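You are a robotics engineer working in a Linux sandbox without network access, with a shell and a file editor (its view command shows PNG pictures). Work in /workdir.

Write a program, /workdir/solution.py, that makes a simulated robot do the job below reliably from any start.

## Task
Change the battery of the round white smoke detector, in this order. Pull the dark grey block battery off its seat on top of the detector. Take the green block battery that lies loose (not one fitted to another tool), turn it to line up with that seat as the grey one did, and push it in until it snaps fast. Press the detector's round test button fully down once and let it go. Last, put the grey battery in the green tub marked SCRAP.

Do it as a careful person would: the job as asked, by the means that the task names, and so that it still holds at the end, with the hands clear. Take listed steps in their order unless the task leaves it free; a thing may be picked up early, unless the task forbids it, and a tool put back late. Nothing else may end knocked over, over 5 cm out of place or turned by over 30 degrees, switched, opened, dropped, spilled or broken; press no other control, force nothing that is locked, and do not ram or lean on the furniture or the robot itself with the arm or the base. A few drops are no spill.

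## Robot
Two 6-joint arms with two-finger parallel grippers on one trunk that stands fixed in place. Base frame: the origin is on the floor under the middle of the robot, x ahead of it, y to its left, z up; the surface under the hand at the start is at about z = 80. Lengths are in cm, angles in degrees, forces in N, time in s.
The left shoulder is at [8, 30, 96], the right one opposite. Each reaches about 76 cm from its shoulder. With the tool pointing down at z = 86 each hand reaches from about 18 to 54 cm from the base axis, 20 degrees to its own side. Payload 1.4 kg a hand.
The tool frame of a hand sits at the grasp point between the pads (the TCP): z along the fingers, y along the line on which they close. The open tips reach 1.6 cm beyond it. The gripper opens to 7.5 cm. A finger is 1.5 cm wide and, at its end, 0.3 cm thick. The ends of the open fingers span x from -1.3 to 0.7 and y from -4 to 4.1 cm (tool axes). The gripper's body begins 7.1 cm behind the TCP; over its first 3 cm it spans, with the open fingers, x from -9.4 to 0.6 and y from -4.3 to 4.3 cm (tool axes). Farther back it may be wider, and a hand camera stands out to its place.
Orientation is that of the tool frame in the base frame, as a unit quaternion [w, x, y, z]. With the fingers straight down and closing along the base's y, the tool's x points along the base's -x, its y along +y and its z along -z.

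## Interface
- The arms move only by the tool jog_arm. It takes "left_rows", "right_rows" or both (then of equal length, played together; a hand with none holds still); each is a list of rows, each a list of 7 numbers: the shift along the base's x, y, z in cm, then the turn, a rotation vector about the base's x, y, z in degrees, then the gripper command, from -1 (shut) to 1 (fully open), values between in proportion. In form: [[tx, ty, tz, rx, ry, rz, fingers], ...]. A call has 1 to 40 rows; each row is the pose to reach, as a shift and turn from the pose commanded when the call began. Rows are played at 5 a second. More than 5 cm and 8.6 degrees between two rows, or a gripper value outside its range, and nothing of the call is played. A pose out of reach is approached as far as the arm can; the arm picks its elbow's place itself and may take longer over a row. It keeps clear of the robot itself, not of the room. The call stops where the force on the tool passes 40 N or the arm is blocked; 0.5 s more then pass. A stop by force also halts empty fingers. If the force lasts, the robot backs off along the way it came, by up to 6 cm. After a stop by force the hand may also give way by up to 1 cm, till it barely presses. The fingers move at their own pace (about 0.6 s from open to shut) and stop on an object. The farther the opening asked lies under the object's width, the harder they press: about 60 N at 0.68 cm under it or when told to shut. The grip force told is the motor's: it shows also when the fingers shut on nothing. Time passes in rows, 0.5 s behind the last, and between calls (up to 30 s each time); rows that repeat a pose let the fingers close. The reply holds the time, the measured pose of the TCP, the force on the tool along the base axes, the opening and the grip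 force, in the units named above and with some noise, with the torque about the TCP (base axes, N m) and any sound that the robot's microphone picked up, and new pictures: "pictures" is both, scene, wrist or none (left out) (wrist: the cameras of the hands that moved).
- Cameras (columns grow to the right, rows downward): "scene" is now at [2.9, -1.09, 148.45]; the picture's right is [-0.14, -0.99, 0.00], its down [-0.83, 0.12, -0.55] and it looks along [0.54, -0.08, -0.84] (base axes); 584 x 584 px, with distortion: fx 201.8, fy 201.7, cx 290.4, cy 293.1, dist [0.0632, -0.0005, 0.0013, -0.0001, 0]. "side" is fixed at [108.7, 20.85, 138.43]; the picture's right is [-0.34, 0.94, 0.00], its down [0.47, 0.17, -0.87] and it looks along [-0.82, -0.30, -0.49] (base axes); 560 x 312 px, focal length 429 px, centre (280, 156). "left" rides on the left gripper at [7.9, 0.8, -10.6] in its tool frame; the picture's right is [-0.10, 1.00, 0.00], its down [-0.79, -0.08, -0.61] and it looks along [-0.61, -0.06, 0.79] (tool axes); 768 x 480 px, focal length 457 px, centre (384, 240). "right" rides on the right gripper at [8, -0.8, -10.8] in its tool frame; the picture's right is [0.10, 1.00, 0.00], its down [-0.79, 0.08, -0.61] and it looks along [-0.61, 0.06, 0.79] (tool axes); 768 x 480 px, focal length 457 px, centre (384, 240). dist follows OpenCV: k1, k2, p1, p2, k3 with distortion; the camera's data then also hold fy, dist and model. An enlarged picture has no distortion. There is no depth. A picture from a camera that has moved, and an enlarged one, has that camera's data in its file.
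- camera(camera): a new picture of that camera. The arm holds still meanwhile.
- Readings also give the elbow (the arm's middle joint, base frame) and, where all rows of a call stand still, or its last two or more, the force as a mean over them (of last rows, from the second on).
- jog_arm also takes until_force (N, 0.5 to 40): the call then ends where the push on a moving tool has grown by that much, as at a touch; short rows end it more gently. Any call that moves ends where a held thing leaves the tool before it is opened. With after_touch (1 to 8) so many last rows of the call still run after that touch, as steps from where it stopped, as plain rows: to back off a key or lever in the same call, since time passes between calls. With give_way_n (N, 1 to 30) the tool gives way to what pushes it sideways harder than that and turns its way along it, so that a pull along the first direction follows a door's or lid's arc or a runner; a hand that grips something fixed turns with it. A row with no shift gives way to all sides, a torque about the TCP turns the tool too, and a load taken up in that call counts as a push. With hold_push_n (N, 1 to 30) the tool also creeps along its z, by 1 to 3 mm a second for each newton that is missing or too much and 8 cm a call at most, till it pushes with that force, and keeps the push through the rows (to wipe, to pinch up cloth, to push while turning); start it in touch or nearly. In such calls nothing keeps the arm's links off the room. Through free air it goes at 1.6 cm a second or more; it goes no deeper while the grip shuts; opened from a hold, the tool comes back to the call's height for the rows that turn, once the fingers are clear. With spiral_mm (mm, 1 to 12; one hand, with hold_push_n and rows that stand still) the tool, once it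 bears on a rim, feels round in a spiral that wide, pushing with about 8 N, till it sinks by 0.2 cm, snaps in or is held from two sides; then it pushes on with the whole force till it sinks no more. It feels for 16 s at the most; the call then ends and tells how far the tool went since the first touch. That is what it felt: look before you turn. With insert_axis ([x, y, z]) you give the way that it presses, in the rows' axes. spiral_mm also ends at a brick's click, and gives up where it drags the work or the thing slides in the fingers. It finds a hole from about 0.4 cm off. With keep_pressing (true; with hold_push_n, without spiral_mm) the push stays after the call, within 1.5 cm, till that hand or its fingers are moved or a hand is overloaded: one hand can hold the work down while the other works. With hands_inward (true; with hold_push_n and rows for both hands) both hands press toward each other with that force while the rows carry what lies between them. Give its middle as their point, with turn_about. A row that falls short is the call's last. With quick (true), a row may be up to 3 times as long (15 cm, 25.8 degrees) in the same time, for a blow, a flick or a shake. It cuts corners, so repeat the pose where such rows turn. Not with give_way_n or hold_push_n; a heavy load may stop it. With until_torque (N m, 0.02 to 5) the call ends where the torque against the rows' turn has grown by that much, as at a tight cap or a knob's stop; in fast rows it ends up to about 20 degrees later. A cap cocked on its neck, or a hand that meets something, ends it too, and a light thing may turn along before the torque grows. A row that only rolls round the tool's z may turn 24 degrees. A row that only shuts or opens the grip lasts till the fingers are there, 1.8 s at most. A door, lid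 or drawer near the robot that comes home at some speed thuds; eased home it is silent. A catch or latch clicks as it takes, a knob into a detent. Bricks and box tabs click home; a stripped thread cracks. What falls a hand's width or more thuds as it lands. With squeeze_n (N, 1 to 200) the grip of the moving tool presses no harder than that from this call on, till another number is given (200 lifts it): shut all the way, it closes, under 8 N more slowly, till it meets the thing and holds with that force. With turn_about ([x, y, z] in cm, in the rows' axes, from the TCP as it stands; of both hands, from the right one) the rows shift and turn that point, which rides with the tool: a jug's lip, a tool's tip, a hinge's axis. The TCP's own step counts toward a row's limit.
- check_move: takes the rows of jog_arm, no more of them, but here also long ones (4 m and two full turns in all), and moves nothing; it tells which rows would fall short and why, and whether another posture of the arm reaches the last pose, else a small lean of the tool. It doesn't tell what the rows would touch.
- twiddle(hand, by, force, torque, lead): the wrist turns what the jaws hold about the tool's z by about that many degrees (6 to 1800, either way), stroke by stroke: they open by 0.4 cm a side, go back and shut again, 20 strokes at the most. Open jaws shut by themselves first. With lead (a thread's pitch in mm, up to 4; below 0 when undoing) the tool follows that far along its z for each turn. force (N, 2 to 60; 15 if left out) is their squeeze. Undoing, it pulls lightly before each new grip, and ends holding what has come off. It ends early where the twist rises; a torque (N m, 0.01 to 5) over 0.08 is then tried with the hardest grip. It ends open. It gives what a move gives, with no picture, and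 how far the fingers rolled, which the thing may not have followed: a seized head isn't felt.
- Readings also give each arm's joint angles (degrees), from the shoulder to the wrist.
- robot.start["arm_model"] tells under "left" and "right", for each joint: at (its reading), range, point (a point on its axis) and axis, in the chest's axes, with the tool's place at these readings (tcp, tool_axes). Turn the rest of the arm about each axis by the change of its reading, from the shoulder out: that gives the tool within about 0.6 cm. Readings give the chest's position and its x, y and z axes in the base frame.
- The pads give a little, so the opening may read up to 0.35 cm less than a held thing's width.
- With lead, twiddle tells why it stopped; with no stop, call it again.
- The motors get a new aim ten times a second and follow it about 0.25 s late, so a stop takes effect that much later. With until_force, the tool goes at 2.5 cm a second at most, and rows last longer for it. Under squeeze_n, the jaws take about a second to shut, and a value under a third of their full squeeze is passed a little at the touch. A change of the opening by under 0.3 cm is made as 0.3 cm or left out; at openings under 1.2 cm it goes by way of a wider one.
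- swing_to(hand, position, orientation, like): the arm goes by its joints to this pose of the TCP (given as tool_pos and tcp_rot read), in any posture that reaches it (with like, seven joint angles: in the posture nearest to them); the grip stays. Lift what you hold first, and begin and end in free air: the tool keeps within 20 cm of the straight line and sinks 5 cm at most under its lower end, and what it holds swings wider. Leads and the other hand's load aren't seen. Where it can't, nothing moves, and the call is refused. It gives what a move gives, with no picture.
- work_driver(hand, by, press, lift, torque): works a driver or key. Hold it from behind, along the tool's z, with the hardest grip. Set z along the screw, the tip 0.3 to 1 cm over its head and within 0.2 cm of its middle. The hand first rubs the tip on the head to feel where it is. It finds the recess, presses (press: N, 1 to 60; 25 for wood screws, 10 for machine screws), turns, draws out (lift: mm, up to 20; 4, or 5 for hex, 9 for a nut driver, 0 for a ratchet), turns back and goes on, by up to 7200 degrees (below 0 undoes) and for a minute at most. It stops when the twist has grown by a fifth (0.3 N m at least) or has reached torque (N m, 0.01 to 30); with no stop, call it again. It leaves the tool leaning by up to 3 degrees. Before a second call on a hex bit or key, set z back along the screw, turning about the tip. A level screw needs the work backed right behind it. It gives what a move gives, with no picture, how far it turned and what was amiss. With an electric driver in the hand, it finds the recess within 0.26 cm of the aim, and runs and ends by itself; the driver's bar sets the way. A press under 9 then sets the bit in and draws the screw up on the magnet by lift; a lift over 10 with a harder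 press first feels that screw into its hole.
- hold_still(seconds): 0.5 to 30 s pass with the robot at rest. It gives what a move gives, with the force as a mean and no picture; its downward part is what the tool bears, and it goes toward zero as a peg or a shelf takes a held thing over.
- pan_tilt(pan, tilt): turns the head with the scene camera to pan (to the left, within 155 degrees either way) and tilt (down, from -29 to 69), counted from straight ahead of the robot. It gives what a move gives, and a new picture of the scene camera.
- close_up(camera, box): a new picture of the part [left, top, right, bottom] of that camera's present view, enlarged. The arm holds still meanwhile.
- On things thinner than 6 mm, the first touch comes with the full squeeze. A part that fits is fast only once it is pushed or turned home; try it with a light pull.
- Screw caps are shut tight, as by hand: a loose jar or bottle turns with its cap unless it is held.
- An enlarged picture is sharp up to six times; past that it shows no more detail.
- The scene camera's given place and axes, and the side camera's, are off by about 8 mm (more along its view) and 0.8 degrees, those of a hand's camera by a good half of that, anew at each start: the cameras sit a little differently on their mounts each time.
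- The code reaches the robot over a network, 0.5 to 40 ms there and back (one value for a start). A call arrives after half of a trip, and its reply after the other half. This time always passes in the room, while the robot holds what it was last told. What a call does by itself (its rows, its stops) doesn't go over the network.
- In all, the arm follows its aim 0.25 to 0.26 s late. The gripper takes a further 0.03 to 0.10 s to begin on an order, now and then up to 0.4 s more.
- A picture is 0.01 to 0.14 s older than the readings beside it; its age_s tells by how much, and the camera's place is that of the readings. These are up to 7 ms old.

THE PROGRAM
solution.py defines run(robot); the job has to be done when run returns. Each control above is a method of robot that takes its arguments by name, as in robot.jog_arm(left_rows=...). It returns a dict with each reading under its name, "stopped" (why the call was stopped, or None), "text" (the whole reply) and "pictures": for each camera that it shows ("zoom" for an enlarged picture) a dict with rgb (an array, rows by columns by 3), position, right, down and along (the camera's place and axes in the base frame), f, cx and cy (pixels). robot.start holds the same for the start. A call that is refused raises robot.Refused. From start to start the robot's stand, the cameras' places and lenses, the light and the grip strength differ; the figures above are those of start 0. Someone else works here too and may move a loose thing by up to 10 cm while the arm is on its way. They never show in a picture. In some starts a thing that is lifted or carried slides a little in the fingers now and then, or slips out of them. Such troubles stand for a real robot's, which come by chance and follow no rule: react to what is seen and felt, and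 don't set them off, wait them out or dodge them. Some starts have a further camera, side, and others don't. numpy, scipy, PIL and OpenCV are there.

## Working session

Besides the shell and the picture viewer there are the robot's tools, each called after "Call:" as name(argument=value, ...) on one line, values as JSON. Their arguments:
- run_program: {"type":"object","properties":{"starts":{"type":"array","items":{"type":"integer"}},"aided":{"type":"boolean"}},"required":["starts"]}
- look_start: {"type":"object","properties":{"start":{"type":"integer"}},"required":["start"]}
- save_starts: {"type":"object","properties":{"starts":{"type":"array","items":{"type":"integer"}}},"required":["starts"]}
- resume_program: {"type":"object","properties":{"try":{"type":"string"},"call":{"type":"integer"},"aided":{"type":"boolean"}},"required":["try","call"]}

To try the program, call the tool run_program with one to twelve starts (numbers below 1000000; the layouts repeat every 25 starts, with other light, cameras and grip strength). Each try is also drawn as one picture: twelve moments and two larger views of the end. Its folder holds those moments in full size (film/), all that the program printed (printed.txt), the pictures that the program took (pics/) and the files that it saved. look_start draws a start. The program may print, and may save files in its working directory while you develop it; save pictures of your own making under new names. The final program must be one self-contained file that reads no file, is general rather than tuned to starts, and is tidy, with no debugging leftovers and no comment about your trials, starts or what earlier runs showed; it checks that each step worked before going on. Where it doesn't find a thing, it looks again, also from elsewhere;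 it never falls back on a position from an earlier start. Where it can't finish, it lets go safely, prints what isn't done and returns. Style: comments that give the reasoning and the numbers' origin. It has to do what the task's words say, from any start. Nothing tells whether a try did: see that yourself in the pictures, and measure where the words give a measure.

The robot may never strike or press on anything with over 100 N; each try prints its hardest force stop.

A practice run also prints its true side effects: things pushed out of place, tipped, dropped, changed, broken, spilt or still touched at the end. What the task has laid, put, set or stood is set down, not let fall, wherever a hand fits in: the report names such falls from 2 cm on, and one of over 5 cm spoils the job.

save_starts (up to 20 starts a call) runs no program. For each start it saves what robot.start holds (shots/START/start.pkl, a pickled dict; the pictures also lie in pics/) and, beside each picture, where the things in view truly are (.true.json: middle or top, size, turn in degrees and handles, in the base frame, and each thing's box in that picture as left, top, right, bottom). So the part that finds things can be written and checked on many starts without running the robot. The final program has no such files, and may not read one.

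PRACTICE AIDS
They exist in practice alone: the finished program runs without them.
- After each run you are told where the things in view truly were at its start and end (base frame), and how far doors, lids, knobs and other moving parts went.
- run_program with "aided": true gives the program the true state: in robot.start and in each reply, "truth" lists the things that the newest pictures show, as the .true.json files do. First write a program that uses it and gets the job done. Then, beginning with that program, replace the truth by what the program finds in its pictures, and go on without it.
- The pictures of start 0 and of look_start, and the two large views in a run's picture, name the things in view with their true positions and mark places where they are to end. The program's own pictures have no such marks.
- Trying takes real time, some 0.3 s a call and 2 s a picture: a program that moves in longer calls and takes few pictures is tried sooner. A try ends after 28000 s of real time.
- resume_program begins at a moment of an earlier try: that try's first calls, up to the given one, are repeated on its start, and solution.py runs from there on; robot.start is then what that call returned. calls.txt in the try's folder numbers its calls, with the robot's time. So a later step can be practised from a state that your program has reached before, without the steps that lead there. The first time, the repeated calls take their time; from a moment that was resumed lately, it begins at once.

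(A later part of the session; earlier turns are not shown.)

```bash
cd /workdir; ls; ls dev; wc -l dev/*.py
```

```text
dev
pics
runs
shots
solution.py
start0
view
__pycache__
ana1.py
ana2.py
ana3.py
build.sh
cal1.py
cal2.py
cal3.py
dbg.py
ed.py
exp_drop.py
exp_lag.py
exp_lag2.py
exp_resume10.py
exp_tol.py
fits.pkl
hold_search.py
kin.py
lg.sh
lib.py
mont.py
mot.py
normal.py
p1_vision.py
p1b_scene.py
p2_arm.py
p3_job.py
plot.py
sol.py
sol_v1.py
t1.py
t10.py
t11.py
t12.py
t2.py
t3.py
t4.py
t5.py
t6.py
t7.py
t8.py
t9.py
vis.py
wrap.py
    11 dev/ana1.py
    11 dev/ana2.py
    11 dev/ana3.py
    17 dev/cal1.py
    37 dev/cal2.py
    61 dev/cal3.py
    10 dev/dbg.py
     8 dev/ed.py
    18 dev/exp_drop.py
    28 dev/exp_lag.py
    34 dev/exp_lag2.py
    11 dev/exp_resume10.py
    26 dev/exp_tol.py
    32 dev/hold_search.py
    42 dev/kin.py
    41 dev/lib.py
    13 dev/mont.py
    40 dev/mot.py
     3 dev/normal.py
   417 dev/p1_vision.py
   225 dev/p1b_scene.py
   294 dev/p2_arm.py
   607 dev/p3_job.py
    12 dev/plot.py
  1543 dev/sol.py
  1190 dev/sol_v1.py
    15 dev/t1.py
    16 dev/t10.py
    20 dev/t11.py
    12 dev/t12.py
     6 dev/t2.py
    17 dev/t3.py
    36 dev/t4.py
    14 dev/t5.py
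    18 dev/t6.py
    11 dev/t7.py
    11 dev/t8.py
    11 dev/t9.py
   124 dev/vis.py
    86 dev/wrap.py
  5139 total
```

```bash
cd /workdir; cat dev/p1_vision.py
```

```text
"""Change the battery of a smoke detector, test it, and scrap the old battery.

The detector stands loose, so the right hand pins it while the left pulls the grey battery off.
The left hand parks that battery on the bench, fits the green one and presses the button; the
right hand, the only one that reaches the tub, then sets the grey battery down in it.

The arms' readings are some millimetres and degrees off, while the seat forgives about 2 mm and
3 degrees. So the head camera only tells where to look, and every grasp and fit is steered by
outlines that are matched in the hand's own camera. Lengths are in cm, angles in degrees.
"""
import re
from collections import namedtuple

import cv2
import numpy as np
from scipy.spatial.transform import Rotation

# ------------------------------------------------------------------------------------ geometry

AHEAD, LEFT, UP = np.eye(3)


def unit(v):
    return v / np.linalg.norm(v, axis=-1, keepdims=True)


def turn(vector):
    return Rotation.from_rotvec(np.radians(vector)).as_matrix()


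def angles(matrix):
    return np.degrees(Rotation.from_matrix(matrix).as_rotvec())


def heading(matrix):
    return np.degrees(np.arctan2(matrix[1, 0], matrix[0, 0]))


def between(a, b):
    """The angle between two directions."""
    return np.degrees(np.arctan2(np.linalg.norm(np.cross(a, b)), a @ b))


def apart(a, b):
    """Distance between two points as seen from above."""
    return np.linalg.norm((a - b)[..., :2], axis=-1)


class Pose:
    """A place p and a set of axes R (its columns)."""

    def __init__(self, p=(0, 0, 0), R=np.eye(3)):
        self.p, self.R = np.array(p, float), R

    def __matmul__(self, other):
        return Pose(self.points(other.p), self.R @ other.R)

    def __add__(self, step):
        """Shifted and turned in place by six numbers, as in a row of jog_arm."""
        return Pose(self.p + step[:3], turn(step[3:]) @ self.R)

    def __sub__(self, other):
        return np.r_[self.p - other.p, angles(self.R @ other.R.T)]

    def inverse(self):
        return Pose(-self.p @ self.R, self.R.T)

    def points(self, local):
        return np.asarray(local) @ self.R.T + self.p

    def local(self, points):
        return (points - self.p) @ self.R

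    def shifted(self, shift):
        return Pose(self.p + shift, self.R)

    def raised(self, height):
        return self.shifted(height * UP)


def level(p, yaw=0.0):
    return Pose(p, turn(yaw * UP))


# -------------------------------------------------------------------------------------- shapes
# Sizes are those of the parts themselves, measured in calibrated close-ups. An outline is a
# function of the eye's place in the part's axes. It gives edge points as rows of (point,
# direction of the edge, outward direction), and for each whether its inside is surely darker.

BENCH = 80.0                              # height of the work surface, from the robot's data
BATTERY = np.array([2.3, 1.3, 0.85])      # half sizes; its origin is its middle
TUB = np.array([7.2, 10.2, 3.5])          # half sizes at the rim; its origin is its middle
INSIDE = TUB - (0.9, 0.9, 0.0)            # ... and within its walls
TUB_FLOOR = 0.3                           # thickness
RADIUS, TOP = 5.5, 3.0                    # the detector; its origin is the middle of its foot
SEAT = Pose((0.0, 2.0, 3.95))             # a battery that has snapped fast, in those axes
BUTTON = np.array([0.0, -2.2, 3.9])       # middle of the button's top
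BUTTON_RADIUS = 1.19
LAMP = np.array([2.785, -1.193, TOP])
TIP = 1.57                                # the finger tips lie this far beyond the TCP
# A finger's outline for its own camera, down the back and up the pad (y counts from the pad).
FINGER = np.array([[0.79, 1.32, -3.03], [0.67, 0.70, -1.22], [0.61, 0.25, TIP],
                   [0.53, 0.0, TIP], [-0.62, 0.0, TIP], [-2.84, 0.0, -1.39]])
FINGER_ROOT = np.array([[1.0, 2.4, -5.7], [1.1, 0.0, -7.1], [-7.0, 0.0, -7.1]])
RACKS = np.array([(x, y, z) for x, z in ((1, -6), (1, -8)) for y in (-6, 6)])    # that drive them


def corners(half):
    return half * (2 * np.array(list(np.ndindex(2, 2, 2))) - 1)


def extent(battery, direction):
    """Half a battery's size along a direction."""
    return np.abs(direction @ battery.R) @ BATTERY


def squared(battery, direction):
    """A battery turned as little as brings one of its faces square to a direction."""
    face = max(np.r_[battery.R.T, -battery.R.T], key=lambda axis: axis @ direction)
    swing = between(face, direction) * unit(np.cross(face, direction) + 1e-12)
    return Pose(battery.p, turn(swing) @ battery.R)


def line(start, end, outward, step):
    count = max(2, int(np.linalg.norm(end - start) / step))
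    points = start + np.outer((np.arange(count) + 0.5) / count, end - start)
    return np.stack(np.broadcast_arrays(points, unit(end - start), outward), 1)


def ring(middle, radius, count):
    angle = (np.arange(count) + 0.5) * 2 * np.pi / count
    outward = np.c_[np.cos(angle), np.sin(angle), np.zeros(count)]
    return np.stack([middle + radius * outward, np.cross(UP, outward), outward], 1)


def box_edges(eye, half, rounding, step, graze=0.0, axes=(0, 1, 2)):
    """A box's outline: the edges that have one face turned to the eye and the other away.

    A face counts as turned away unless the sine of the eye's angle over it passes graze.
    """
    core, limit, edges = half - rounding, half + graze * np.linalg.norm(eye), []
    for a in axes:
        b, c, along = (a + 1) % 3, (a + 2) % 3, np.eye(3)[a]
        for sign_b, sign_c in ((-1, -1), (-1, 1), (1, -1), (1, 1)):
            if (sign_b * eye[b] > limit[b]) != (sign_c * eye[c] > limit[c]):
                middle = np.zeros(3)
                middle[[b, c]] = sign_b * core[b], sign_c * core[c]
                outward = unit(np.cross(along, middle - eye))
                outward *= np.sign(outward @ middle)
                middle += rounding * outward
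                span = (core[a] - 0.1) * along
                edges.append(line(middle - span, middle + span, outward, step))
    return np.concatenate(edges)


def joined(dark, either=()):
    edges = np.concatenate([*dark, *either])
    return edges, np.arange(len(edges)) < sum(map(len, dark))


def battery_outline(eye):
    """A face seen at under 9 degrees mirrors the bench and loses its own colour."""
    return joined([box_edges(eye, BATTERY, 0.25, 0.12, graze=0.15)])


def tub_outline(eye):
    """Of each wall the rim, or the foot where its outside shows; without the round corners."""
    edges = []
    for outward in (AHEAD, LEFT, -AHEAD, -LEFT):
        middle, span = TUB * (outward + UP), (TUB - 1.3) * np.cross(UP, outward)
        if unit(eye - middle) @ outward > 0.23:
            middle = TUB * (outward - UP) - 0.5 * outward      # the rim stands out over the foot
        edges.append(line(middle - span, middle + span, outward, 0.6))
    return joined(edges)


def detector_outline(eye):
    """The 24 dark vent slots show in any light; lamp and button tell which way it is turned."""
    def facing(edges, slope=0.0):
        return np.sum(unit(eye - edges[:, 0]) * unit(edges[:, 2] + slope * UP), 1)

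    slots = []
    for k in range(24):
        slot = level((0, 0, 0), 15 * k) @ Pose((5.545, 0, 0.985))
        seen_from = slot.local(eye)
        if unit(seen_from)[0] > 0.15:
            edges = box_edges(seen_from, np.array([0.04, 0.15, 0.595]), 0.0, 0.25, axes=(1, 2))
            edges = edges @ slot.R.T
            edges[:, 0] += slot.p
            slots.append(edges)
    rim = ring(TOP * UP, 4.785, 96)
    shoulder = ring(1.93 * UP, 5.478, 96)
    shoulder = shoulder[(facing(shoulder) < 0) & (facing(shoulder, 0.65) > 0.1)]
    foot = ring(0 * UP, 5.485, 72)
    foot = foot[facing(foot) > 0.15]
    # Of the lamp and the button, the foot shows on the near side and the top on the far side.
    lamp = ring(LAMP, 0.426, 20)
    lamp[facing(lamp) < 0, 0, 2] += 0.09
    button = ring(np.r_[BUTTON[:2], TOP], BUTTON_RADIUS, 32)
    far = facing(button) < 0
    grazed = unit(np.cross(button[:, 1], button[:, 0] + 0.8 * UP - eye))
    grazed *= np.sign(np.sum(grazed * (button[:, 2] + UP), 1))[:, None]
    button[far, 0] += ((BUTTON[2] - TOP - 0.2) * UP + 0.2 * (grazed - button[:, 2]))[far]
    return joined([*slots, lamp], [rim, shoulder, foot, button])


def finger_points(points, side, opening):
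    return (points + LEFT * opening / 2) * [1, side, 1]


def open_fingers_outline(_eye):
    edges = []
    for side in (-1, 1):
        points = finger_points(FINGER, side, 7.5)
        outward = np.array([LEFT * side, LEFT * side, AHEAD + UP, -LEFT * side, -LEFT * side])
        edges += [line(*row, 0.12) for row in zip(points, points[1:], outward)]
    return joined(edges)


# channel: what sets it off from its surroundings; detail: pixels a cm at which it is sought.
Thing = namedtuple("Thing", "name outline channel detail")
DETECTOR = Thing("the smoke detector", detector_outline, "light", 16)
OLD = Thing("the grey battery", battery_outline, "light", 16)
NEW = Thing("the green battery", battery_outline, "green", 16)
SCRAP = Thing("the scrap tub", tub_outline, "green", 6)
BATTERIES = OLD, NEW
FINGERS = Thing("the fingers", open_fingers_outline, "light", 30)

# -------------------------------------------------------------------------------------- vision

# shown: the part of an outline that is in view; share: how much of that part was found.
Fit = namedtuple("Fit", "pose shown share")
CLUTTER = 0.4     # the share that stray edges give, and that a hidden part is credited with
GOOD = 0.55       # ... that confirms a thing where it is expected
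SURE = 0.85       # ... and that no wrong pose reaches
FAINT = 0.012     # a slope that grain and wood texture reach by themselves
COLOURED = 0.5    # the "colour" of the tub's floor; the grey battery's is under 0.2


class View:
    """A picture with its camera."""

    def __init__(self, rgb, camera, focal, centre):
        self.rgb, self.camera, self.focal, self.centre = rgb, camera, focal, centre
        self.size = np.array(rgb.shape[1::-1])
        r, g, b = cv2.split(cv2.GaussianBlur(rgb.astype(np.float32), (0, 0), 0.7))
        # Logarithm and ratios make the edges' strength independent of the light. In each
        # channel the thing sought is the darker side; "colour" sets grey off from green and copper.
        colour = 5 * (np.maximum(g, 0.8 * r) - b) / (r + g + b + 15)
        self.channels = {"light": np.log(0.3 * r + 0.55 * g + 0.15 * b + 40),
                         "green": -3 * (g - 0.65 * r - 0.35 * b) / (r + g + b + 60),
                         "colour": np.minimum(colour, COLOURED)}
        self.free = np.ones(rgb.shape[:2], np.uint8)

    @classmethod
    def of(cls, picture, correction=Pose()):
        axes = np.c_[picture["right"], picture["down"], picture["along"]]
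        camera = Pose(picture["position"], Rotation.from_matrix(axes).as_matrix())
        centre = np.array([picture["cx"], picture["cy"]]) - 0.5
        return cls(np.asarray(picture["rgb"]), correction @ camera, picture["f"], centre)

    def detail(self, point):
        return self.focal / self.camera.local(point)[2]

    def reduced(self, point, detail):
        """The same view with no more than so many pixels a cm at that point."""
        scale = detail / self.detail(point)
        if not 0 < scale < 0.9:
            return self
        rgb, free = (cv2.resize(image, None, fx=scale, fy=scale, interpolation=cv2.INTER_AREA)
                     for image in (self.rgb, self.free))
        view = View(rgb, self.camera, self.focal * scale, (self.centre + 0.5) * scale - 0.5)
        view.free = free
        return view

    def project(self, points):
        seen = self.camera.local(points)
        return self.centre + self.focal * seen[..., :2] / np.maximum(seen[..., 2:], 0.5)

    def ray(self, pixel):
        return unit(self.camera.R @ np.r_[(pixel - self.centre) / self.focal, 1])

    def at_height(self, points, height):
        """The points on the same lines of sight that lie at that height."""
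        sight = points - self.camera.p
        return self.camera.p + sight * (height - self.camera.p[2]) / sight[..., 2:]

    def box_around(self, points):
        """A box of the picture's own shape, and within it, that shows these points."""
        pixels = np.clip(self.project(points), 0, self.size)
        low, high = pixels.min(0), pixels.max(0)
        span = self.size * np.clip(np.max((high - low) / self.size), 1 / 6, 1)
        low = np.clip((low + high - span) / 2, 0, self.size - span)
        return [int(v) for v in np.r_[low, low + span]]

    def hide(self, points, all_but=False):
        """Leave out what lies behind this convex body, or all but that; with 4 pixels to spare."""
        hull = cv2.convexHull(np.round(self.project(points)).astype(np.int32))
        body = cv2.fillConvexPoly(np.zeros_like(self.free), hull, 1)
        self.free[body != all_but] = 0
        cv2.polylines(self.free, [hull], True, 0, 8)

    def shows(self, pixels):
        inside = np.all((pixels > 3) & (pixels < self.size - 4), -1)
        cells = np.where(inside[..., None], np.round(pixels), 0).astype(int)
        return inside & (self.free[cells[..., 1], cells[..., 0]] > 0)

    def sample(self, channel, pixels):
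        pixels = pixels.astype(np.float32)
        return cv2.remap(self.channels[channel], pixels[..., 0], pixels[..., 1],
                         cv2.INTER_LINEAR, borderMode=cv2.BORDER_REPLICATE)

    def outline(self, thing, pose):
        """A thing's edge points: in space, in the picture, outward there, and if dark inside."""
        edges, dark = thing.outline(pose.local(self.camera.p))
        points, along, outward = np.swapaxes(edges @ pose.R.T, 0, 1)
        points = points + pose.p
        pixels = self.project(points)
        normals = unit(self.project(points + 0.01 * along) - pixels)[:, ::-1] * [-1, 1]
        flipped = np.sum(normals * (self.project(points + 0.01 * outward) - pixels), 1) < 0
        normals[flipped] *= -1
        return points, pixels, normals, dark


def search(view, thing, guesses, radius):
    """Slide each guess's outline over the picture by up to radius; the poses, best match first.

    Only the edges' directions count, not their contrast. Each has 2 pixels of play, so it is
    enough to try every second pixel.
    """
    view = view.reduced(guesses[0].p, thing.detail)
    smooth = cv2.GaussianBlur(view.channels[thing.channel], (0, 0), 1.0)
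    slope = np.dstack([cv2.Sobel(smooth, cv2.CV_32F, *order) / 8 for order in ((1, 0), (0, 1))])
    slope /= np.linalg.norm(slope, axis=2, keepdims=True) + 0.02
    reach = int(radius * view.detail(guesses[0].p) / 2) + 1
    maps = {}
    for sector, dark in np.ndindex(16, 2):
        match = slope @ np.float32([np.cos(sector * np.pi / 8), np.sin(sector * np.pi / 8)])
        match = (np.maximum(match, 0) if dark else np.abs(match)) ** 3 * view.free
        match = cv2.dilate(match, np.ones((5, 5), np.uint8))
        match = np.where(view.free, match, np.float32(CLUTTER))[::2, ::2]
        maps[sector, dark] = np.pad(match - match.mean(), 2 * reach)
    found, width = [], 2 * reach + 1
    for guess in guesses:
        _, pixels, normals, dark = view.outline(thing, guess)
        sectors = np.round(np.arctan2(normals[:, 1], normals[:, 0]) * 8 / np.pi).astype(int) % 16
        total = np.zeros((width, width), np.float32)
        for (u, v), *key in zip(np.round(pixels / 2).astype(int) + reach, sectors, dark):
            window = maps[tuple(key)][v:v + width, u:u + width]
            if min(u, v) >= 0 and window.shape == total.shape:
                total += window
        shift = 2 * (np.array(np.unravel_index(total.argmax(), total.shape))[::-1] - reach)
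        # A shift in the picture is a swing about the camera.
        sight = guess.p - view.camera.p
        swing = turn(np.degrees(np.cross(unit(sight), view.ray(view.project(guess.p) + shift))))
        found.append((total.max() / len(pixels),
                      Pose(view.camera.p + swing @ sight, swing @ guess.R)))
    return [pose for _, pose in sorted(found, key=lambda item: -item[0])]


def nearest_edges(view, channel, pixels, normals, dark, reach):
    """For each outline point, how far out (in pixels) the picture's edge lies, and its slope."""
    steps = np.arange(-reach - 2, reach + 3)
    across = pixels[:, None] + steps[:, None] * normals[:, None]
    along = normals[:, None, ::-1] * [-1, 1]
    profile = np.mean([view.sample(channel, across + k * along) for k in (-2, 0, 2)], 0)
    slope = (profile[:, 2:] - profile[:, :-2]) / 2
    slope = np.where(dark[:, None], slope, np.abs(slope))
    before, here, after, steps = slope[:, :-2], slope[:, 1:-1], slope[:, 2:], steps[2:-2]
    peaks = np.where((here >= before) & (here > after) & (here > 0), here, 0)
    best = np.argmax(peaks * np.exp(-(steps / reach) ** 2), 1)
    rows = np.arange(len(best))
    before, here, after, peak = (table[rows, best] for table in (before, here, after, peaks))
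    fraction = 0.5 * (before - after) / np.minimum(before - 2 * here + after, -1e-9)
    return steps[best] + np.clip(fraction, -1, 1), peak


def refine(view, thing, start, spread, expected=None):
    """Pull a pose onto the picture's edges by robust least squares.

    spread (3 x cm, 3 x degrees) is how far the pose may be from the expected one (or else from
    the start); it holds what the picture leaves open.
    """
    pose, expected, prior = start, expected or start, np.diag(1 / np.square(spread))
    for reach in (12, 8, 6, 4, 3, 3):
        outline = view.outline(thing, pose)
        shown = view.shows(outline[1])
        if shown.mean() < 0.25:
            return Fit(start, 0.0, 0.0)
        points, pixels, normals, dark = (part[shown] for part in outline)
        offset, slope = nearest_edges(view, thing.channel, pixels, normals, dark, reach)
        moves = np.concatenate([np.tile(np.eye(3)[:, None], (1, len(points), 1)),
                                np.radians(np.cross(np.eye(3)[:, None], points - pose.p))])
        effect = np.sum((view.project(points + 1e-3 * moves) - pixels) * normals, 2).T / 1e-3
        step = np.zeros(6)
        for scatter in np.linspace(reach / 2, max(reach / 5, 0.8), 4):
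            outlying = ((offset - effect @ step) / scatter) ** 2
            weight = slope ** 2 / (slope ** 2 + FAINT ** 2) / (2 * scatter * (1 + outlying)) ** 2
            step = np.linalg.solve(effect.T @ (weight[:, None] * effect) + prior,
                                   effect.T @ (weight * offset) + prior @ (expected - pose))
        pose = pose + step
    found = (np.abs(offset - effect @ step) < 1.5) & (slope > FAINT)
    return Fit(pose, shown.mean(), found.mean())


def best(fits):
    return max(fits, key=lambda fit: fit.shown * (fit.share - CLUTTER))


def locate(view, thing, guess, spread, radius):
    """Find a thing within radius of a guess, in all six degrees of freedom."""
    draws = np.random.default_rng(0).normal(size=(60, 6)) * spread
    starts = search(view, thing, [guess] + [guess + draw for draw in draws], radius)[:4]
    coarse = view.reduced(guess.p, 1.5 * thing.detail)
    fit = best(refine(coarse, thing, start, spread, guess) for start in [guess, *starts])
    fine = view.reduced(guess.p, 8 * thing.detail)
    return fit._replace(pose=refine(fine, thing, fit.pose, spread, guess).pose)
```

```bash
cd /workdir; cat dev/p1b_scene.py; cat dev/p2_arm.py
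```

```text
# --------------------------------------------------------------------------------------- scene

STANCES = Pose(), Pose(R=turn(90 * AHEAD)), Pose(R=turn(90 * LEFT))   # flat, on its side, on end
FLIPS = [Pose(R=turn(180 * axis)) for axis in (0 * UP, UP, AHEAD, LEFT)]   # all of one outline
DRUM = np.concatenate([ring(height * UP, RADIUS, 12)[:, 0] for height in (0, TOP)])
CELL = 0.2                               # of the map of the tub's floor
ROUGH = (1, 1, 1, 2.5, 2.5, 4)           # how far a pose may be off at a hand's first look
NEAR = (0.3, 0.3, 0.3, 1.5, 1.5, 2)      # ... at a further look from nearly the same place
TUMBLED = (1, 1, 1, 15, 15, 15)          # ... and where a battery may lean on something


def tone(view, channel, battery):
    """A channel's value on a battery, away from its edges and the print along its middle."""
    pixels = view.project(battery.points(corners(0.55 * BATTERY)))
    return np.median(view.sample(channel, pixels[None]))


def has_colour(view, thing, battery):
    """The green battery reads 0.4 to 0.8, the tub 0.3, the grey one about 0, copper under -0.2."""
    greenness = -tone(view, "green", battery)
    return greenness > 0.25 if thing is NEW else -0.12 < greenness < 0.15


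def stands_out(view, thing, battery):
    """Whether a battery has its colour, and differs from most of what lies around it."""
    outside = corners(BATTERY + [1.0, 1.0, 0.0])
    outside = np.r_[outside, outside * [0, 1, 1], outside * [1, 0, 1]]
    around = view.sample(thing.channel, view.project(battery.points(outside))[None])
    contrast = np.percentile(around, 40) - tone(view, thing.channel, battery)
    return contrast > 0.2 and has_colour(view, thing, battery)


def top_strip(view, battery, half_length, half_width):
    """The strip along a battery's top that bears its print, as if seen from straight above."""
    x, y = np.meshgrid(*(np.arange(-half, half, 0.05) for half in (half_length, half_width)))
    points = np.dstack([x, y, np.full_like(x, BATTERY[2])])
    return view.sample("light", view.project(battery.points(points)))


def nearest_flip(battery, other):
    return max((battery @ flip for flip in FLIPS), key=lambda pose: np.sum(pose.R * other.R))


def room_in_tub(points):
    """How far points, in the tub's axes, keep inside its walls or else above its rim."""
    return np.maximum(np.min((INSIDE - np.abs(points))[..., :2], -1), points[..., 2] - TUB[2])


class Scene(dict):
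    """The newest pose of each thing, and the means to find it in a view from above."""

    lettering = None                      # the grey battery's print, as it read on the seat

    def seat(self):
        return self[DETECTOR] @ SEAT

    def on_seat(self, thing):
        return np.linalg.norm(self[thing].p - self.seat().p) < 0.8

    def in_tub(self, point):
        return np.all(np.abs(self[SCRAP].local(point)[:2]) < TUB[:2])

    def gap(self, points, moving):
        """The least room between these points and the things that stand still."""
        gaps = []
        for top, radius in ((TOP * UP, RADIUS), (BUTTON, BUTTON_RADIUS)):
            top = self[DETECTOR].points(top)
            gaps.append(np.maximum(apart(points, top) - radius, points[..., 2] - top[2]))
        for thing, half in ((SCRAP, TUB), (OLD, BATTERY), (NEW, BATTERY)):
            if thing is not moving:
                gaps.append(np.max(np.abs(self[thing].local(points)) - half, -1))
        return np.min(gaps)

    def masked(self, view, thing, point):
        """Leave out of a view what may hide a battery at this point; gives what to seek there."""
        if self.in_tub(point):                 # on that dark floor only its colour sets it off
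            view.hide(self[SCRAP].points(corners(INSIDE)[1::2]), all_but=True)
            return thing._replace(channel="colour")
        for other, body in ((SCRAP, corners(TUB)), (DETECTOR, DRUM)):
            in_front = apart(self[other].p, view.camera.p) < apart(point, view.camera.p)
            if in_front and apart(self[other].p, point) > RADIUS:
                view.hide(self[other].points(body))
        return thing

    # On the bench

    def grounded(self, view, thing, pose):
        """Slide a pose along the line of sight till it rests on detector, tub floor or bench."""
        rest, height = squared(pose, UP).R, TUB[2] if thing is SCRAP else 0.0
        if thing in BATTERIES:
            height = extent(Pose(R=rest), UP) + TUB_FLOOR * self.in_tub(pose.p)
            on_top = view.at_height(pose.p, BENCH + TOP + height)
            if apart(on_top, self[DETECTOR].p) < RADIUS - 0.7:
                return Pose(on_top, rest)
        return Pose(view.at_height(pose.p, BENCH + height), rest)

    def guesses(self, view, thing, point):
        """The ways in which a thing may rest where this point is seen."""
        if thing is DETECTOR:                  # its slots repeat every 15 degrees
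            poses = [level(point, yaw) for yaw in range(-6, 7, 3)]
        elif thing is SCRAP:
            poses = [level(point, yaw) for yaw in range(-90, 90, 6)]
        else:
            poses = [level(point, yaw) @ stance for yaw in range(-90, 90, 10) for stance in STANCES]
        return [self.grounded(view, thing, pose) for pose in poses]

    def fit_near(self, view, thing, point):
        """The best fit of a thing near a point, in whichever way it may rest."""
        def fit(guesses, radius):
            reduced = view.reduced(point, 1.5 * thing.detail)
            return best(refine(reduced, thing, squared(pose, UP), (1.5, 1.5, 1.5, 1, 1, 5))
                        for pose in search(view, thing, guesses, radius)[:5])

        guesses = self.guesses(view, thing, point)
        if thing in BATTERIES:
            self.masked(view, thing, point)
        else:              # the camera may be 3 cm off along its view, which shows in large things
            sight = unit(point - view.camera.p)
            guesses = [guess.shifted(1.5 * k * sight) for guess in guesses for k in range(-2, 3)]
        found = fit(guesses, 3)
        if thing is DETECTOR:
            found = fit([found.pose @ level((0, 0, 0), yaw) for yaw in range(0, 360, 15)], 0.3)
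        if thing in BATTERIES and GOOD < found.share < SURE:
            found = locate(view, thing, found.pose, TUMBLED, 1)
        return found._replace(pose=self.grounded(view, thing, found.pose))

    def candidates(self, thing, wide):
        """Where a thing may be: where it last was, then all over the bench, likeliest first."""
        if thing in self:
            yield self[thing].p
        elif thing is OLD:
            yield self.seat().p
        places = [np.array([x, y, BENCH]) for x in (38, 49, 60) for y in range(-44, 45, 11)]
        guesses = [guess for place in places for guess in self.guesses(wide, thing, place)]
        for pose in search(wide, thing, guesses, 7):
            pose = self.grounded(wide, thing, pose)
            if thing not in BATTERIES or stands_out(wide, thing, pose):
                yield pose.p

    def find(self, thing, wide, close_up):
        """Seek a thing in a wide view, and check up to six places in close-ups."""
        tried = []
        for point in self.candidates(thing, wide):
            if len(tried) == 6:
                break
            if any(apart(point, other) < 2 for other in tried):
                continue
            tried.append(point)
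            view = close_up(point + corners(np.array([11.0, 15.0, 1.0])))
            fit = self.fit_near(view, thing, point)
            if thing not in BATTERIES:
                found = fit.shown * fit.share > GOOD + 0.1
            else:                              # a mere gap between two blocks has two of its edges
                found = fit.shown > 0.55 and fit.share > SURE and stands_out(view, thing, fit.pose)
            if found:
                self.note(view, thing, fit.pose)
                return True
        return False

    def note(self, view, thing, pose):
        self[thing] = self.oriented(view, pose) if thing is NEW else pose
        if thing is OLD and self.lettering is None and self.on_seat(OLD):
            self.lettering = top_strip(view, nearest_flip(pose, self.seat()), 1.75, 0.4)

    def oriented(self, view, battery):
        """Tell the green battery's top and front by its print, which is like the grey one's.

        The print matches by about 0.95, read backwards by 0.75, and a blank face by 0.1. So a
        face that is out of sight counts 0.3, and the way it lay before has a small lead.
        """
        def match(pose):
            if self.lettering is None or unit(view.camera.p - pose.p) @ pose.R[:, 2] < 0.35:
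                return 0.3
            strip = top_strip(view, pose, 2.1, 0.7)
            return cv2.matchTemplate(strip, self.lettering, cv2.TM_CCOEFF_NORMED).max()

        as_before = nearest_flip(battery, self.get(NEW, self.seat()))
        poses = [as_before @ flip for flip in FLIPS]
        return poses[np.argmax(np.array([match(pose) for pose in poses]) + [0.08, 0, 0, 0])]

    # In the tub

    def floor(self, view, channel, hidden):
        """A map of the tub's floor: its cells in the tub's axes, and how a channel reads there."""
        x, y = np.meshgrid(*(np.arange(-half, half, CELL) for half in INSIDE[:2]), indexing="ij")
        # The scrap is about 1.6 cm thick, so it is traced at half that height.
        cells = np.dstack([x, y, np.full_like(x, TUB_FLOOR + 0.8 - TUB[2])])
        pixels = view.project(self[SCRAP].points(cells))
        self.masked(view, OLD, self[SCRAP].p)
        return cells, np.where(view.shows(pixels), view.sample(channel, pixels), hidden)

    def grey_in_tub(self, view):
        """Where the tub's floor shows a grey patch as wide as a battery is thick; or None."""
        cells, colour = self.floor(view, "colour", COLOURED)
        colour = cv2.blur(colour, (int(2 * BATTERY[2] / CELL),) * 2)
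        greyest = colour < min(colour.min() + 0.05, COLOURED / 2)
        return self[SCRAP].points(np.median(cells[greyest], 0)) if greyest.any() else None

    def find_in_tub(self, view):
        """Find how the grey battery lies in the tub, where it may lean on other scrap."""
        point = self.grey_in_tub(view)
        if point is None:
            return False
        sought = self.masked(view, OLD, point)
        guesses = [level(point, yaw) @ stance for yaw in range(-90, 90, 10) for stance in STANCES]
        starts = search(view, sought, guesses, 2)[:4]
        fit = best(locate(view, sought, pose, TUMBLED, 1) for pose in starts)
        self[OLD] = self.grounded(view, OLD, fit.pose)         # the pads will set it straight
        return True

    def free_floor(self, view, battery, fingers):
        """How to shift a battery from the tub's middle to where the floor has most room.

        Its pose and the fingers' points, which keep 6 mm from the walls, are in the tub's axes.
        """
        cells, green = self.floor(view, "green", 0.0)
        shifts, bare = cells * [1, 1, 0], green < 0
        footprint = np.array([extent(battery, LEFT) + 0.6, extent(battery, AHEAD) + 0.3])
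        window = tuple(np.round(2 * footprint / CELL).astype(int) | 1)
        room = cv2.blur(bare.astype(np.float32), window, borderType=cv2.BORDER_CONSTANT)
        body = shifts[:, :, None] + np.r_[fingers, battery.points(corners(BATTERY))]
        room[room_in_tub(body).min(-1) < 0.6] = -1
        return shifts.reshape(-1, 3)[np.argmax(room - 0.005 * np.linalg.norm(shifts, axis=2))]


# ---------------------------------------------------------------------------------------- arms

STIFFNESS = np.array([80, 80, 80, 10, 10, 10.0])         # N m a radian, from pushing on the bench
STICKING = np.array([0.25, 0.85, 0.6, 0.4, 0.4, 0.3])    # degrees of lag before a joint gives way
DOWN = np.diag([-1.0, 1.0, -1.0])                        # fingers down, closing along y
OPEN = 7.5
ELBOW, STRAIGHT = 2, 14.0                                # that joint, and its angle when stretched
STRETCH = 9.5         # an arm lets off when it is 12 cm from its aim; readings may be 2.5 cm off


class Setback(Exception):
    """A step went wrong; the scene has to be looked at anew before it is tried again."""


class Surprise(Setback):
    """A thing was seen to lie otherwise than planned for; it is enough to plan again."""


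class Link:
    """The robot, with its newest readings and what it has heard."""

    def __init__(self, robot):
        self.robot, self.readings, self.sounds = robot, robot.start, []

    def call(self, control, **arguments):
        try:
            reply = getattr(self.robot, control)(**arguments)
        except self.robot.Refused as refusal:
            raise Setback(f"{control} was refused: {refusal}") from None
        if "left_tool_pos" in reply:
            self.readings = reply
        self.sounds += re.findall(r"heard: (.*)", reply.get("text", ""))
        return reply

    def heard(self, sound):
        return any(sound in entry for entry in self.sounds)


class Head:
    """The head's camera, turned to the bench; its close-ups have no distortion."""

    def __init__(self, link):
        self.link = link
        self.whole = View.of(link.call("pan_tilt", pan=0, tilt=55)["pictures"]["scene"])

    def look(self, around):
        reply = self.link.call("close_up", camera="scene", box=self.whole.box_around(around))
        return View.of(reply["pictures"]["zoom"])


class Chain:
    """An arm's joints, after robot.start["arm_model"]."""

    def __init__(self, model, chest):
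        used = np.any(model["axis"], axis=1)
        self.axes, self.points, self.home, self.range = (
            np.array(model[key], float)[used] for key in ("axis", "point", "at", "range"))
        self.range[ELBOW, 0] = STRAIGHT + 8
        self.chest = chest
        self.tool = Pose(model["tcp"], turn(angles(np.transpose(model["tool_axes"]))))

    def forward(self, joints):
        """The tool's pose, and how it changes with each degree of each joint."""
        frame, axes, points = self.chest, [], []
        turns = turn(unit(self.axes) * (joints - self.home)[:, None])
        for axis, point, matrix in zip(self.axes, self.points, turns):
            axes.append(frame.R @ axis)
            points.append(frame.points(point))
            frame = frame @ Pose(point - matrix @ point, matrix)
        tool = frame @ self.tool
        return tool, np.c_[np.radians(np.cross(axes, tool.p - points)), axes].T

    def solve(self, pose):
        """Joint angles for a pose, whatever their limits; None if the arm is too short."""
        joints = self.home.copy()
        for _ in range(30):
            tool, effect = self.forward(joints)
            miss = pose - tool
            if np.abs(miss).max() < 1e-3:
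                return joints
            step = np.linalg.lstsq(effect, miss, rcond=None)[0]
            joints += step * min(1, 20 / np.abs(step).max())
        return None

    def elbow(self, pose):
        joints = self.solve(pose)
        return STRAIGHT if joints is None else joints[ELBOW]

    def wind_up(self, joints, push):
        """How far beyond these angles to aim for a downward push at the finger tips.

        The joints are springs of unequal strength, so aiming straight down would skid.
        """
        tool, effect = self.forward(joints)
        force = -push * UP
        load = np.r_[np.degrees(force) / 100, np.cross(TIP / 100 * tool.R[:, 2], force)]
        return np.degrees(effect.T @ load / STIFFNESS)


class Arm:
    """One arm. Its poses are in the head camera's frame, which the readings are corrected to."""

    def __init__(self, link, name):
        self.link, self.name, self.side = link, name, 1 if name == "left" else -1
        start = link.readings
        chest = Pose(start["chest position"], np.transpose(start["chest axes"]))
        self.chain = Chain(start["arm_model"][name], chest)
        self.aim = self.reading()              # the pose last commanded: rows count from it
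        self.opening = OPEN
        self.held, self.grasp = None, None     # a thing in the fingers, and its pose in the tool
        self.offset, self.twist = np.zeros(3), np.eye(3)       # from the readings to the truth
        self.aligned = False
        self.mount = Fit(Pose(), 0.0, 0.0)     # where the hand's camera sees its own tool
        self.whole = None                      # that camera's whole view, in the tool's axes
        self.take_in(start["pictures"][name])

    def reading(self):
        w, x, y, z = self.link.readings[self.name + "_tcp_rot"]
        return Pose(self.link.readings[self.name + "_tool_pos"],
                    Rotation.from_quat([x, y, z, w]).as_matrix())

    def pose(self):
        reading = self.reading()
        return Pose(reading.p + self.offset, self.twist @ reading.R)

    def as_read(self, pose):
        return Pose(pose.p - self.offset, self.twist.T @ pose.R)

    def width(self):
        return self.link.readings[self.name + "_width"]

    def load(self):
        return self.pose() @ self.grasp

    def holding(self, battery):
        """The tool's pose that has the held battery at this one."""
        return battery @ self.grasp.inverse()

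    def margin(self, pose, push=0.0, lift=0.0):
        """Degrees that the joints have to spare here, also when pushing down or lifted.

        The elbow's count a quarter, as the arm is unsteady well before it is straight.
        """
        joints, lifted = (self.chain.solve(self.as_read(pose.raised(up))) for up in (0, lift))
        if joints is None or lifted is None:
            return -np.inf
        used = np.array([joints, joints + self.chain.wind_up(joints, push), lifted])
        spare = np.minimum(used - self.chain.range[:, 0], self.chain.range[:, 1] - used)
        spare[:, ELBOW] /= 4
        return spare.min()

    # Moving

    def paced(self, step, pace):
        """The shares of a straight step that its rows reach: at most pace cm and 6 degrees apart.

        If a nearly straight elbow turns fast, the hand strays from its reading by several
        centimetres for a second or two. At 0.7 degrees a row it does not, however straight.
        """
        shares = np.linspace(0, 1, 17)
        elbow = np.array([self.chain.elbow(self.aim + share * step) for share in shares])
        allowed = np.interp(np.minimum(elbow[1:], elbow[:-1]), (25, 45, 70), (0.7, 2, 5))
        even = max(np.linalg.norm(step[:3]) / pace, np.linalg.norm(step[3:]) / 6) * np.diff(shares)
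        rows = np.r_[0, np.cumsum(np.maximum(even, np.abs(np.diff(elbow)) / allowed))]
        return np.interp(np.linspace(0, rows[-1], int(rows[-1]) + 2)[1:], rows, shares)

    def command(self, aim, pace=2.5, rest=1):
        """Jog straight to an aim, and repeat the last row to come to rest."""
        step = aim - self.aim
        path = [self.aim + share * step for share in self.paced(step, pace)] + rest * [aim]
        while path:
            leg, path = path[:40], path[40:]
            rows = [[*map(float, pose - self.aim), 2 * self.opening / OPEN - 1] for pose in leg]
            stopped = self.link.call("jog_arm", **{self.name + "_rows": rows})["stopped"]
            self.aim = self.reading() if stopped else leg[-1]
            if self.held and self.width() < 1.2:               # a battery is 1.7 at its thinnest
                thing, self.held = self.held, None
                raise Setback(f"{thing.name} slipped out of the {self.name} hand")
            if stopped:
                raise Setback(f"the {self.name} arm stopped: {stopped}")

    def fingers(self, opening):
        self.opening = opening
        self.command(self.aim, rest=3)

    def go(self, pose, pace=2.5):
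        """Move to a pose, aiming past it by the lag that friction and sag will leave.

        The present lag is kept, except that a joint which has to turn back is first relieved
        of it. Only 0.4 of its sticking is added, as more makes it overshoot.
        """
        target, now = self.as_read(pose), self.reading()
        joints = self.chain.solve(target)
        if joints is None:
            raise Setback(f"the {self.name} arm does not reach that far")
        effect = self.chain.forward(joints)[1]
        way, lag = np.linalg.solve(effect, np.c_[target - now, self.aim - now]).T
        lag = np.clip(lag, -2.2 * STICKING, 2.2 * STICKING)
        due = np.clip(way / (0.25 * STICKING), -1, 1)
        lag += due * np.maximum(0.4 * STICKING - np.sign(way) * lag, 0)
        self.command(target + effect @ lag, pace)

    def via(self, pose, pace=2.5):
        """Go by a waypoint, drawn in toward the shoulder as far as the arm's reach demands."""
        inward = unit((self.chain.chest.points(self.chain.points[0]) - pose.p) * [1, 1, 0])
        nearer = (pose.shifted(step * inward) for step in range(12))
        self.go(next((near for near in nearer if self.margin(near) > 0), pose), pace)

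    def settle(self, pose, within=0.1, pace=1.0):
        """Correct until the tool is this near sideways, and twice that in height."""
        for _ in range(6):
            self.go(pose, pace)
            miss = pose - self.pose()
            if (np.linalg.norm(miss[:2]) < within and abs(miss[2]) < 2 * within
                    and np.linalg.norm(miss[3:]) < 8 * within):
                return
        if np.linalg.norm(miss[:3]) > 0.8:
            raise Setback(f"the {self.name} hand does not get to its place")

    def touch_down(self, pose, doubt=0.0):
        """Lower the tool till it rests on something near this pose, with 2 to 3 N.

        The force reading is mostly friction at that level; but the arm gives about 3 mm a
        newton, so a touch shows plainly as a tool that no longer follows its aim.
        """
        self.settle(pose.raised(doubt + 0.7), 0.15)
        self.go(pose.raised(doubt), 0.5)
        heights = [self.reading().p[2]]
        while len(heights) < 3 or heights[-3] - heights[-1] > 0.2:
            if self.pose().p[2] < pose.p[2] - 1.5:
                raise Setback(f"the {self.name} hand finds nothing to rest on")
            self.command(self.aim.raised(-0.35), rest=0)
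            heights.append(self.reading().p[2])

    def push(self, anchor, force, pace=1.0):
        """Push down (or pull up, below 0) with so many newtons, from a reading at rest."""
        joints = self.chain.solve(anchor)
        if joints is None:
            raise Setback(f"the {self.name} arm is stretched too far")
        wind, rest = self.chain.wind_up(joints, force), self.chain.forward(joints)[0]
        stretch = np.linalg.norm(self.chain.forward(joints + wind)[0].p - rest.p)
        wind *= STRETCH / max(stretch, STRETCH)
        self.command(anchor + (self.chain.forward(joints + wind)[0] - rest), pace)

    # Seeing

    def look(self, around=None):
        """A view from the hand's camera: the whole one, or a close-up of these points."""
        if around is None:
            picture = self.link.call("camera", camera=self.name)["pictures"][self.name]
            self.take_in(picture)
        else:
            box = self.whole.box_around(self.mount.pose.points(self.pose().local(around)))
            picture = self.link.call("close_up", camera=self.name, box=box)["pictures"]["zoom"]
        view = View.of(picture, self.pose() @ (self.reading() @ self.mount.pose).inverse())
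        for side in (-1, 1):
            for part in (FINGER[1:], np.r_[FINGER[[0, 1, 5]], FINGER_ROOT]):
                view.hide(self.pose().points(finger_points(part, side, self.width())))
        view.hide(self.pose().points(RACKS))
        return view

    def take_in(self, picture):
        """The camera sits up to 1 cm off its given place; the open fingers show how."""
        self.whole = View.of(picture, self.reading().inverse())
        if self.width() > OPEN - 0.05 and self.mount.share < 0.95:
            sight = unit(self.whole.camera.p)
            guesses = [Pose(depth * sight) for depth in np.arange(-1.6, 1.7, 0.4)]
            fits = [refine(self.whole, FINGERS, start, (1, 1, 1, 0.4, 0.4, 0.4))
                    for start in search(self.whole, FINGERS, guesses, 1.6)[:2]]
            self.mount = best([self.mount, *fits])

    def look_past_load(self, around=None):
        view = self.look(around)
        if self.held:
            view.hide(self.load().points(corners(BATTERY)))
        return view

    def see_load(self):
        """Find the held battery anew, as it can slide and pivot between the pads."""
        view = self.look(self.load().points(corners(BATTERY + 1.2)))
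        view.camera = self.pose().inverse() @ view.camera
        fit = locate(view, self.held, self.grasp, (0.8, 0.1, 0.8, 1, 8, 1), 1.5)
        if fit.share < GOOD:
            raise Setback(f"{self.held.name} cannot be made out in the fingers")
        self.grasp = fit.pose

    def align(self, seen, known):
        """Correct the readings so that the detector, as seen, stands level where it is known."""
        in_tool = self.pose().inverse() @ seen
        self.twist = known.R @ seen.R.T @ self.twist
        self.offset = self.offset + known.p - (self.pose() @ in_tool).p
        self.aligned = True
```

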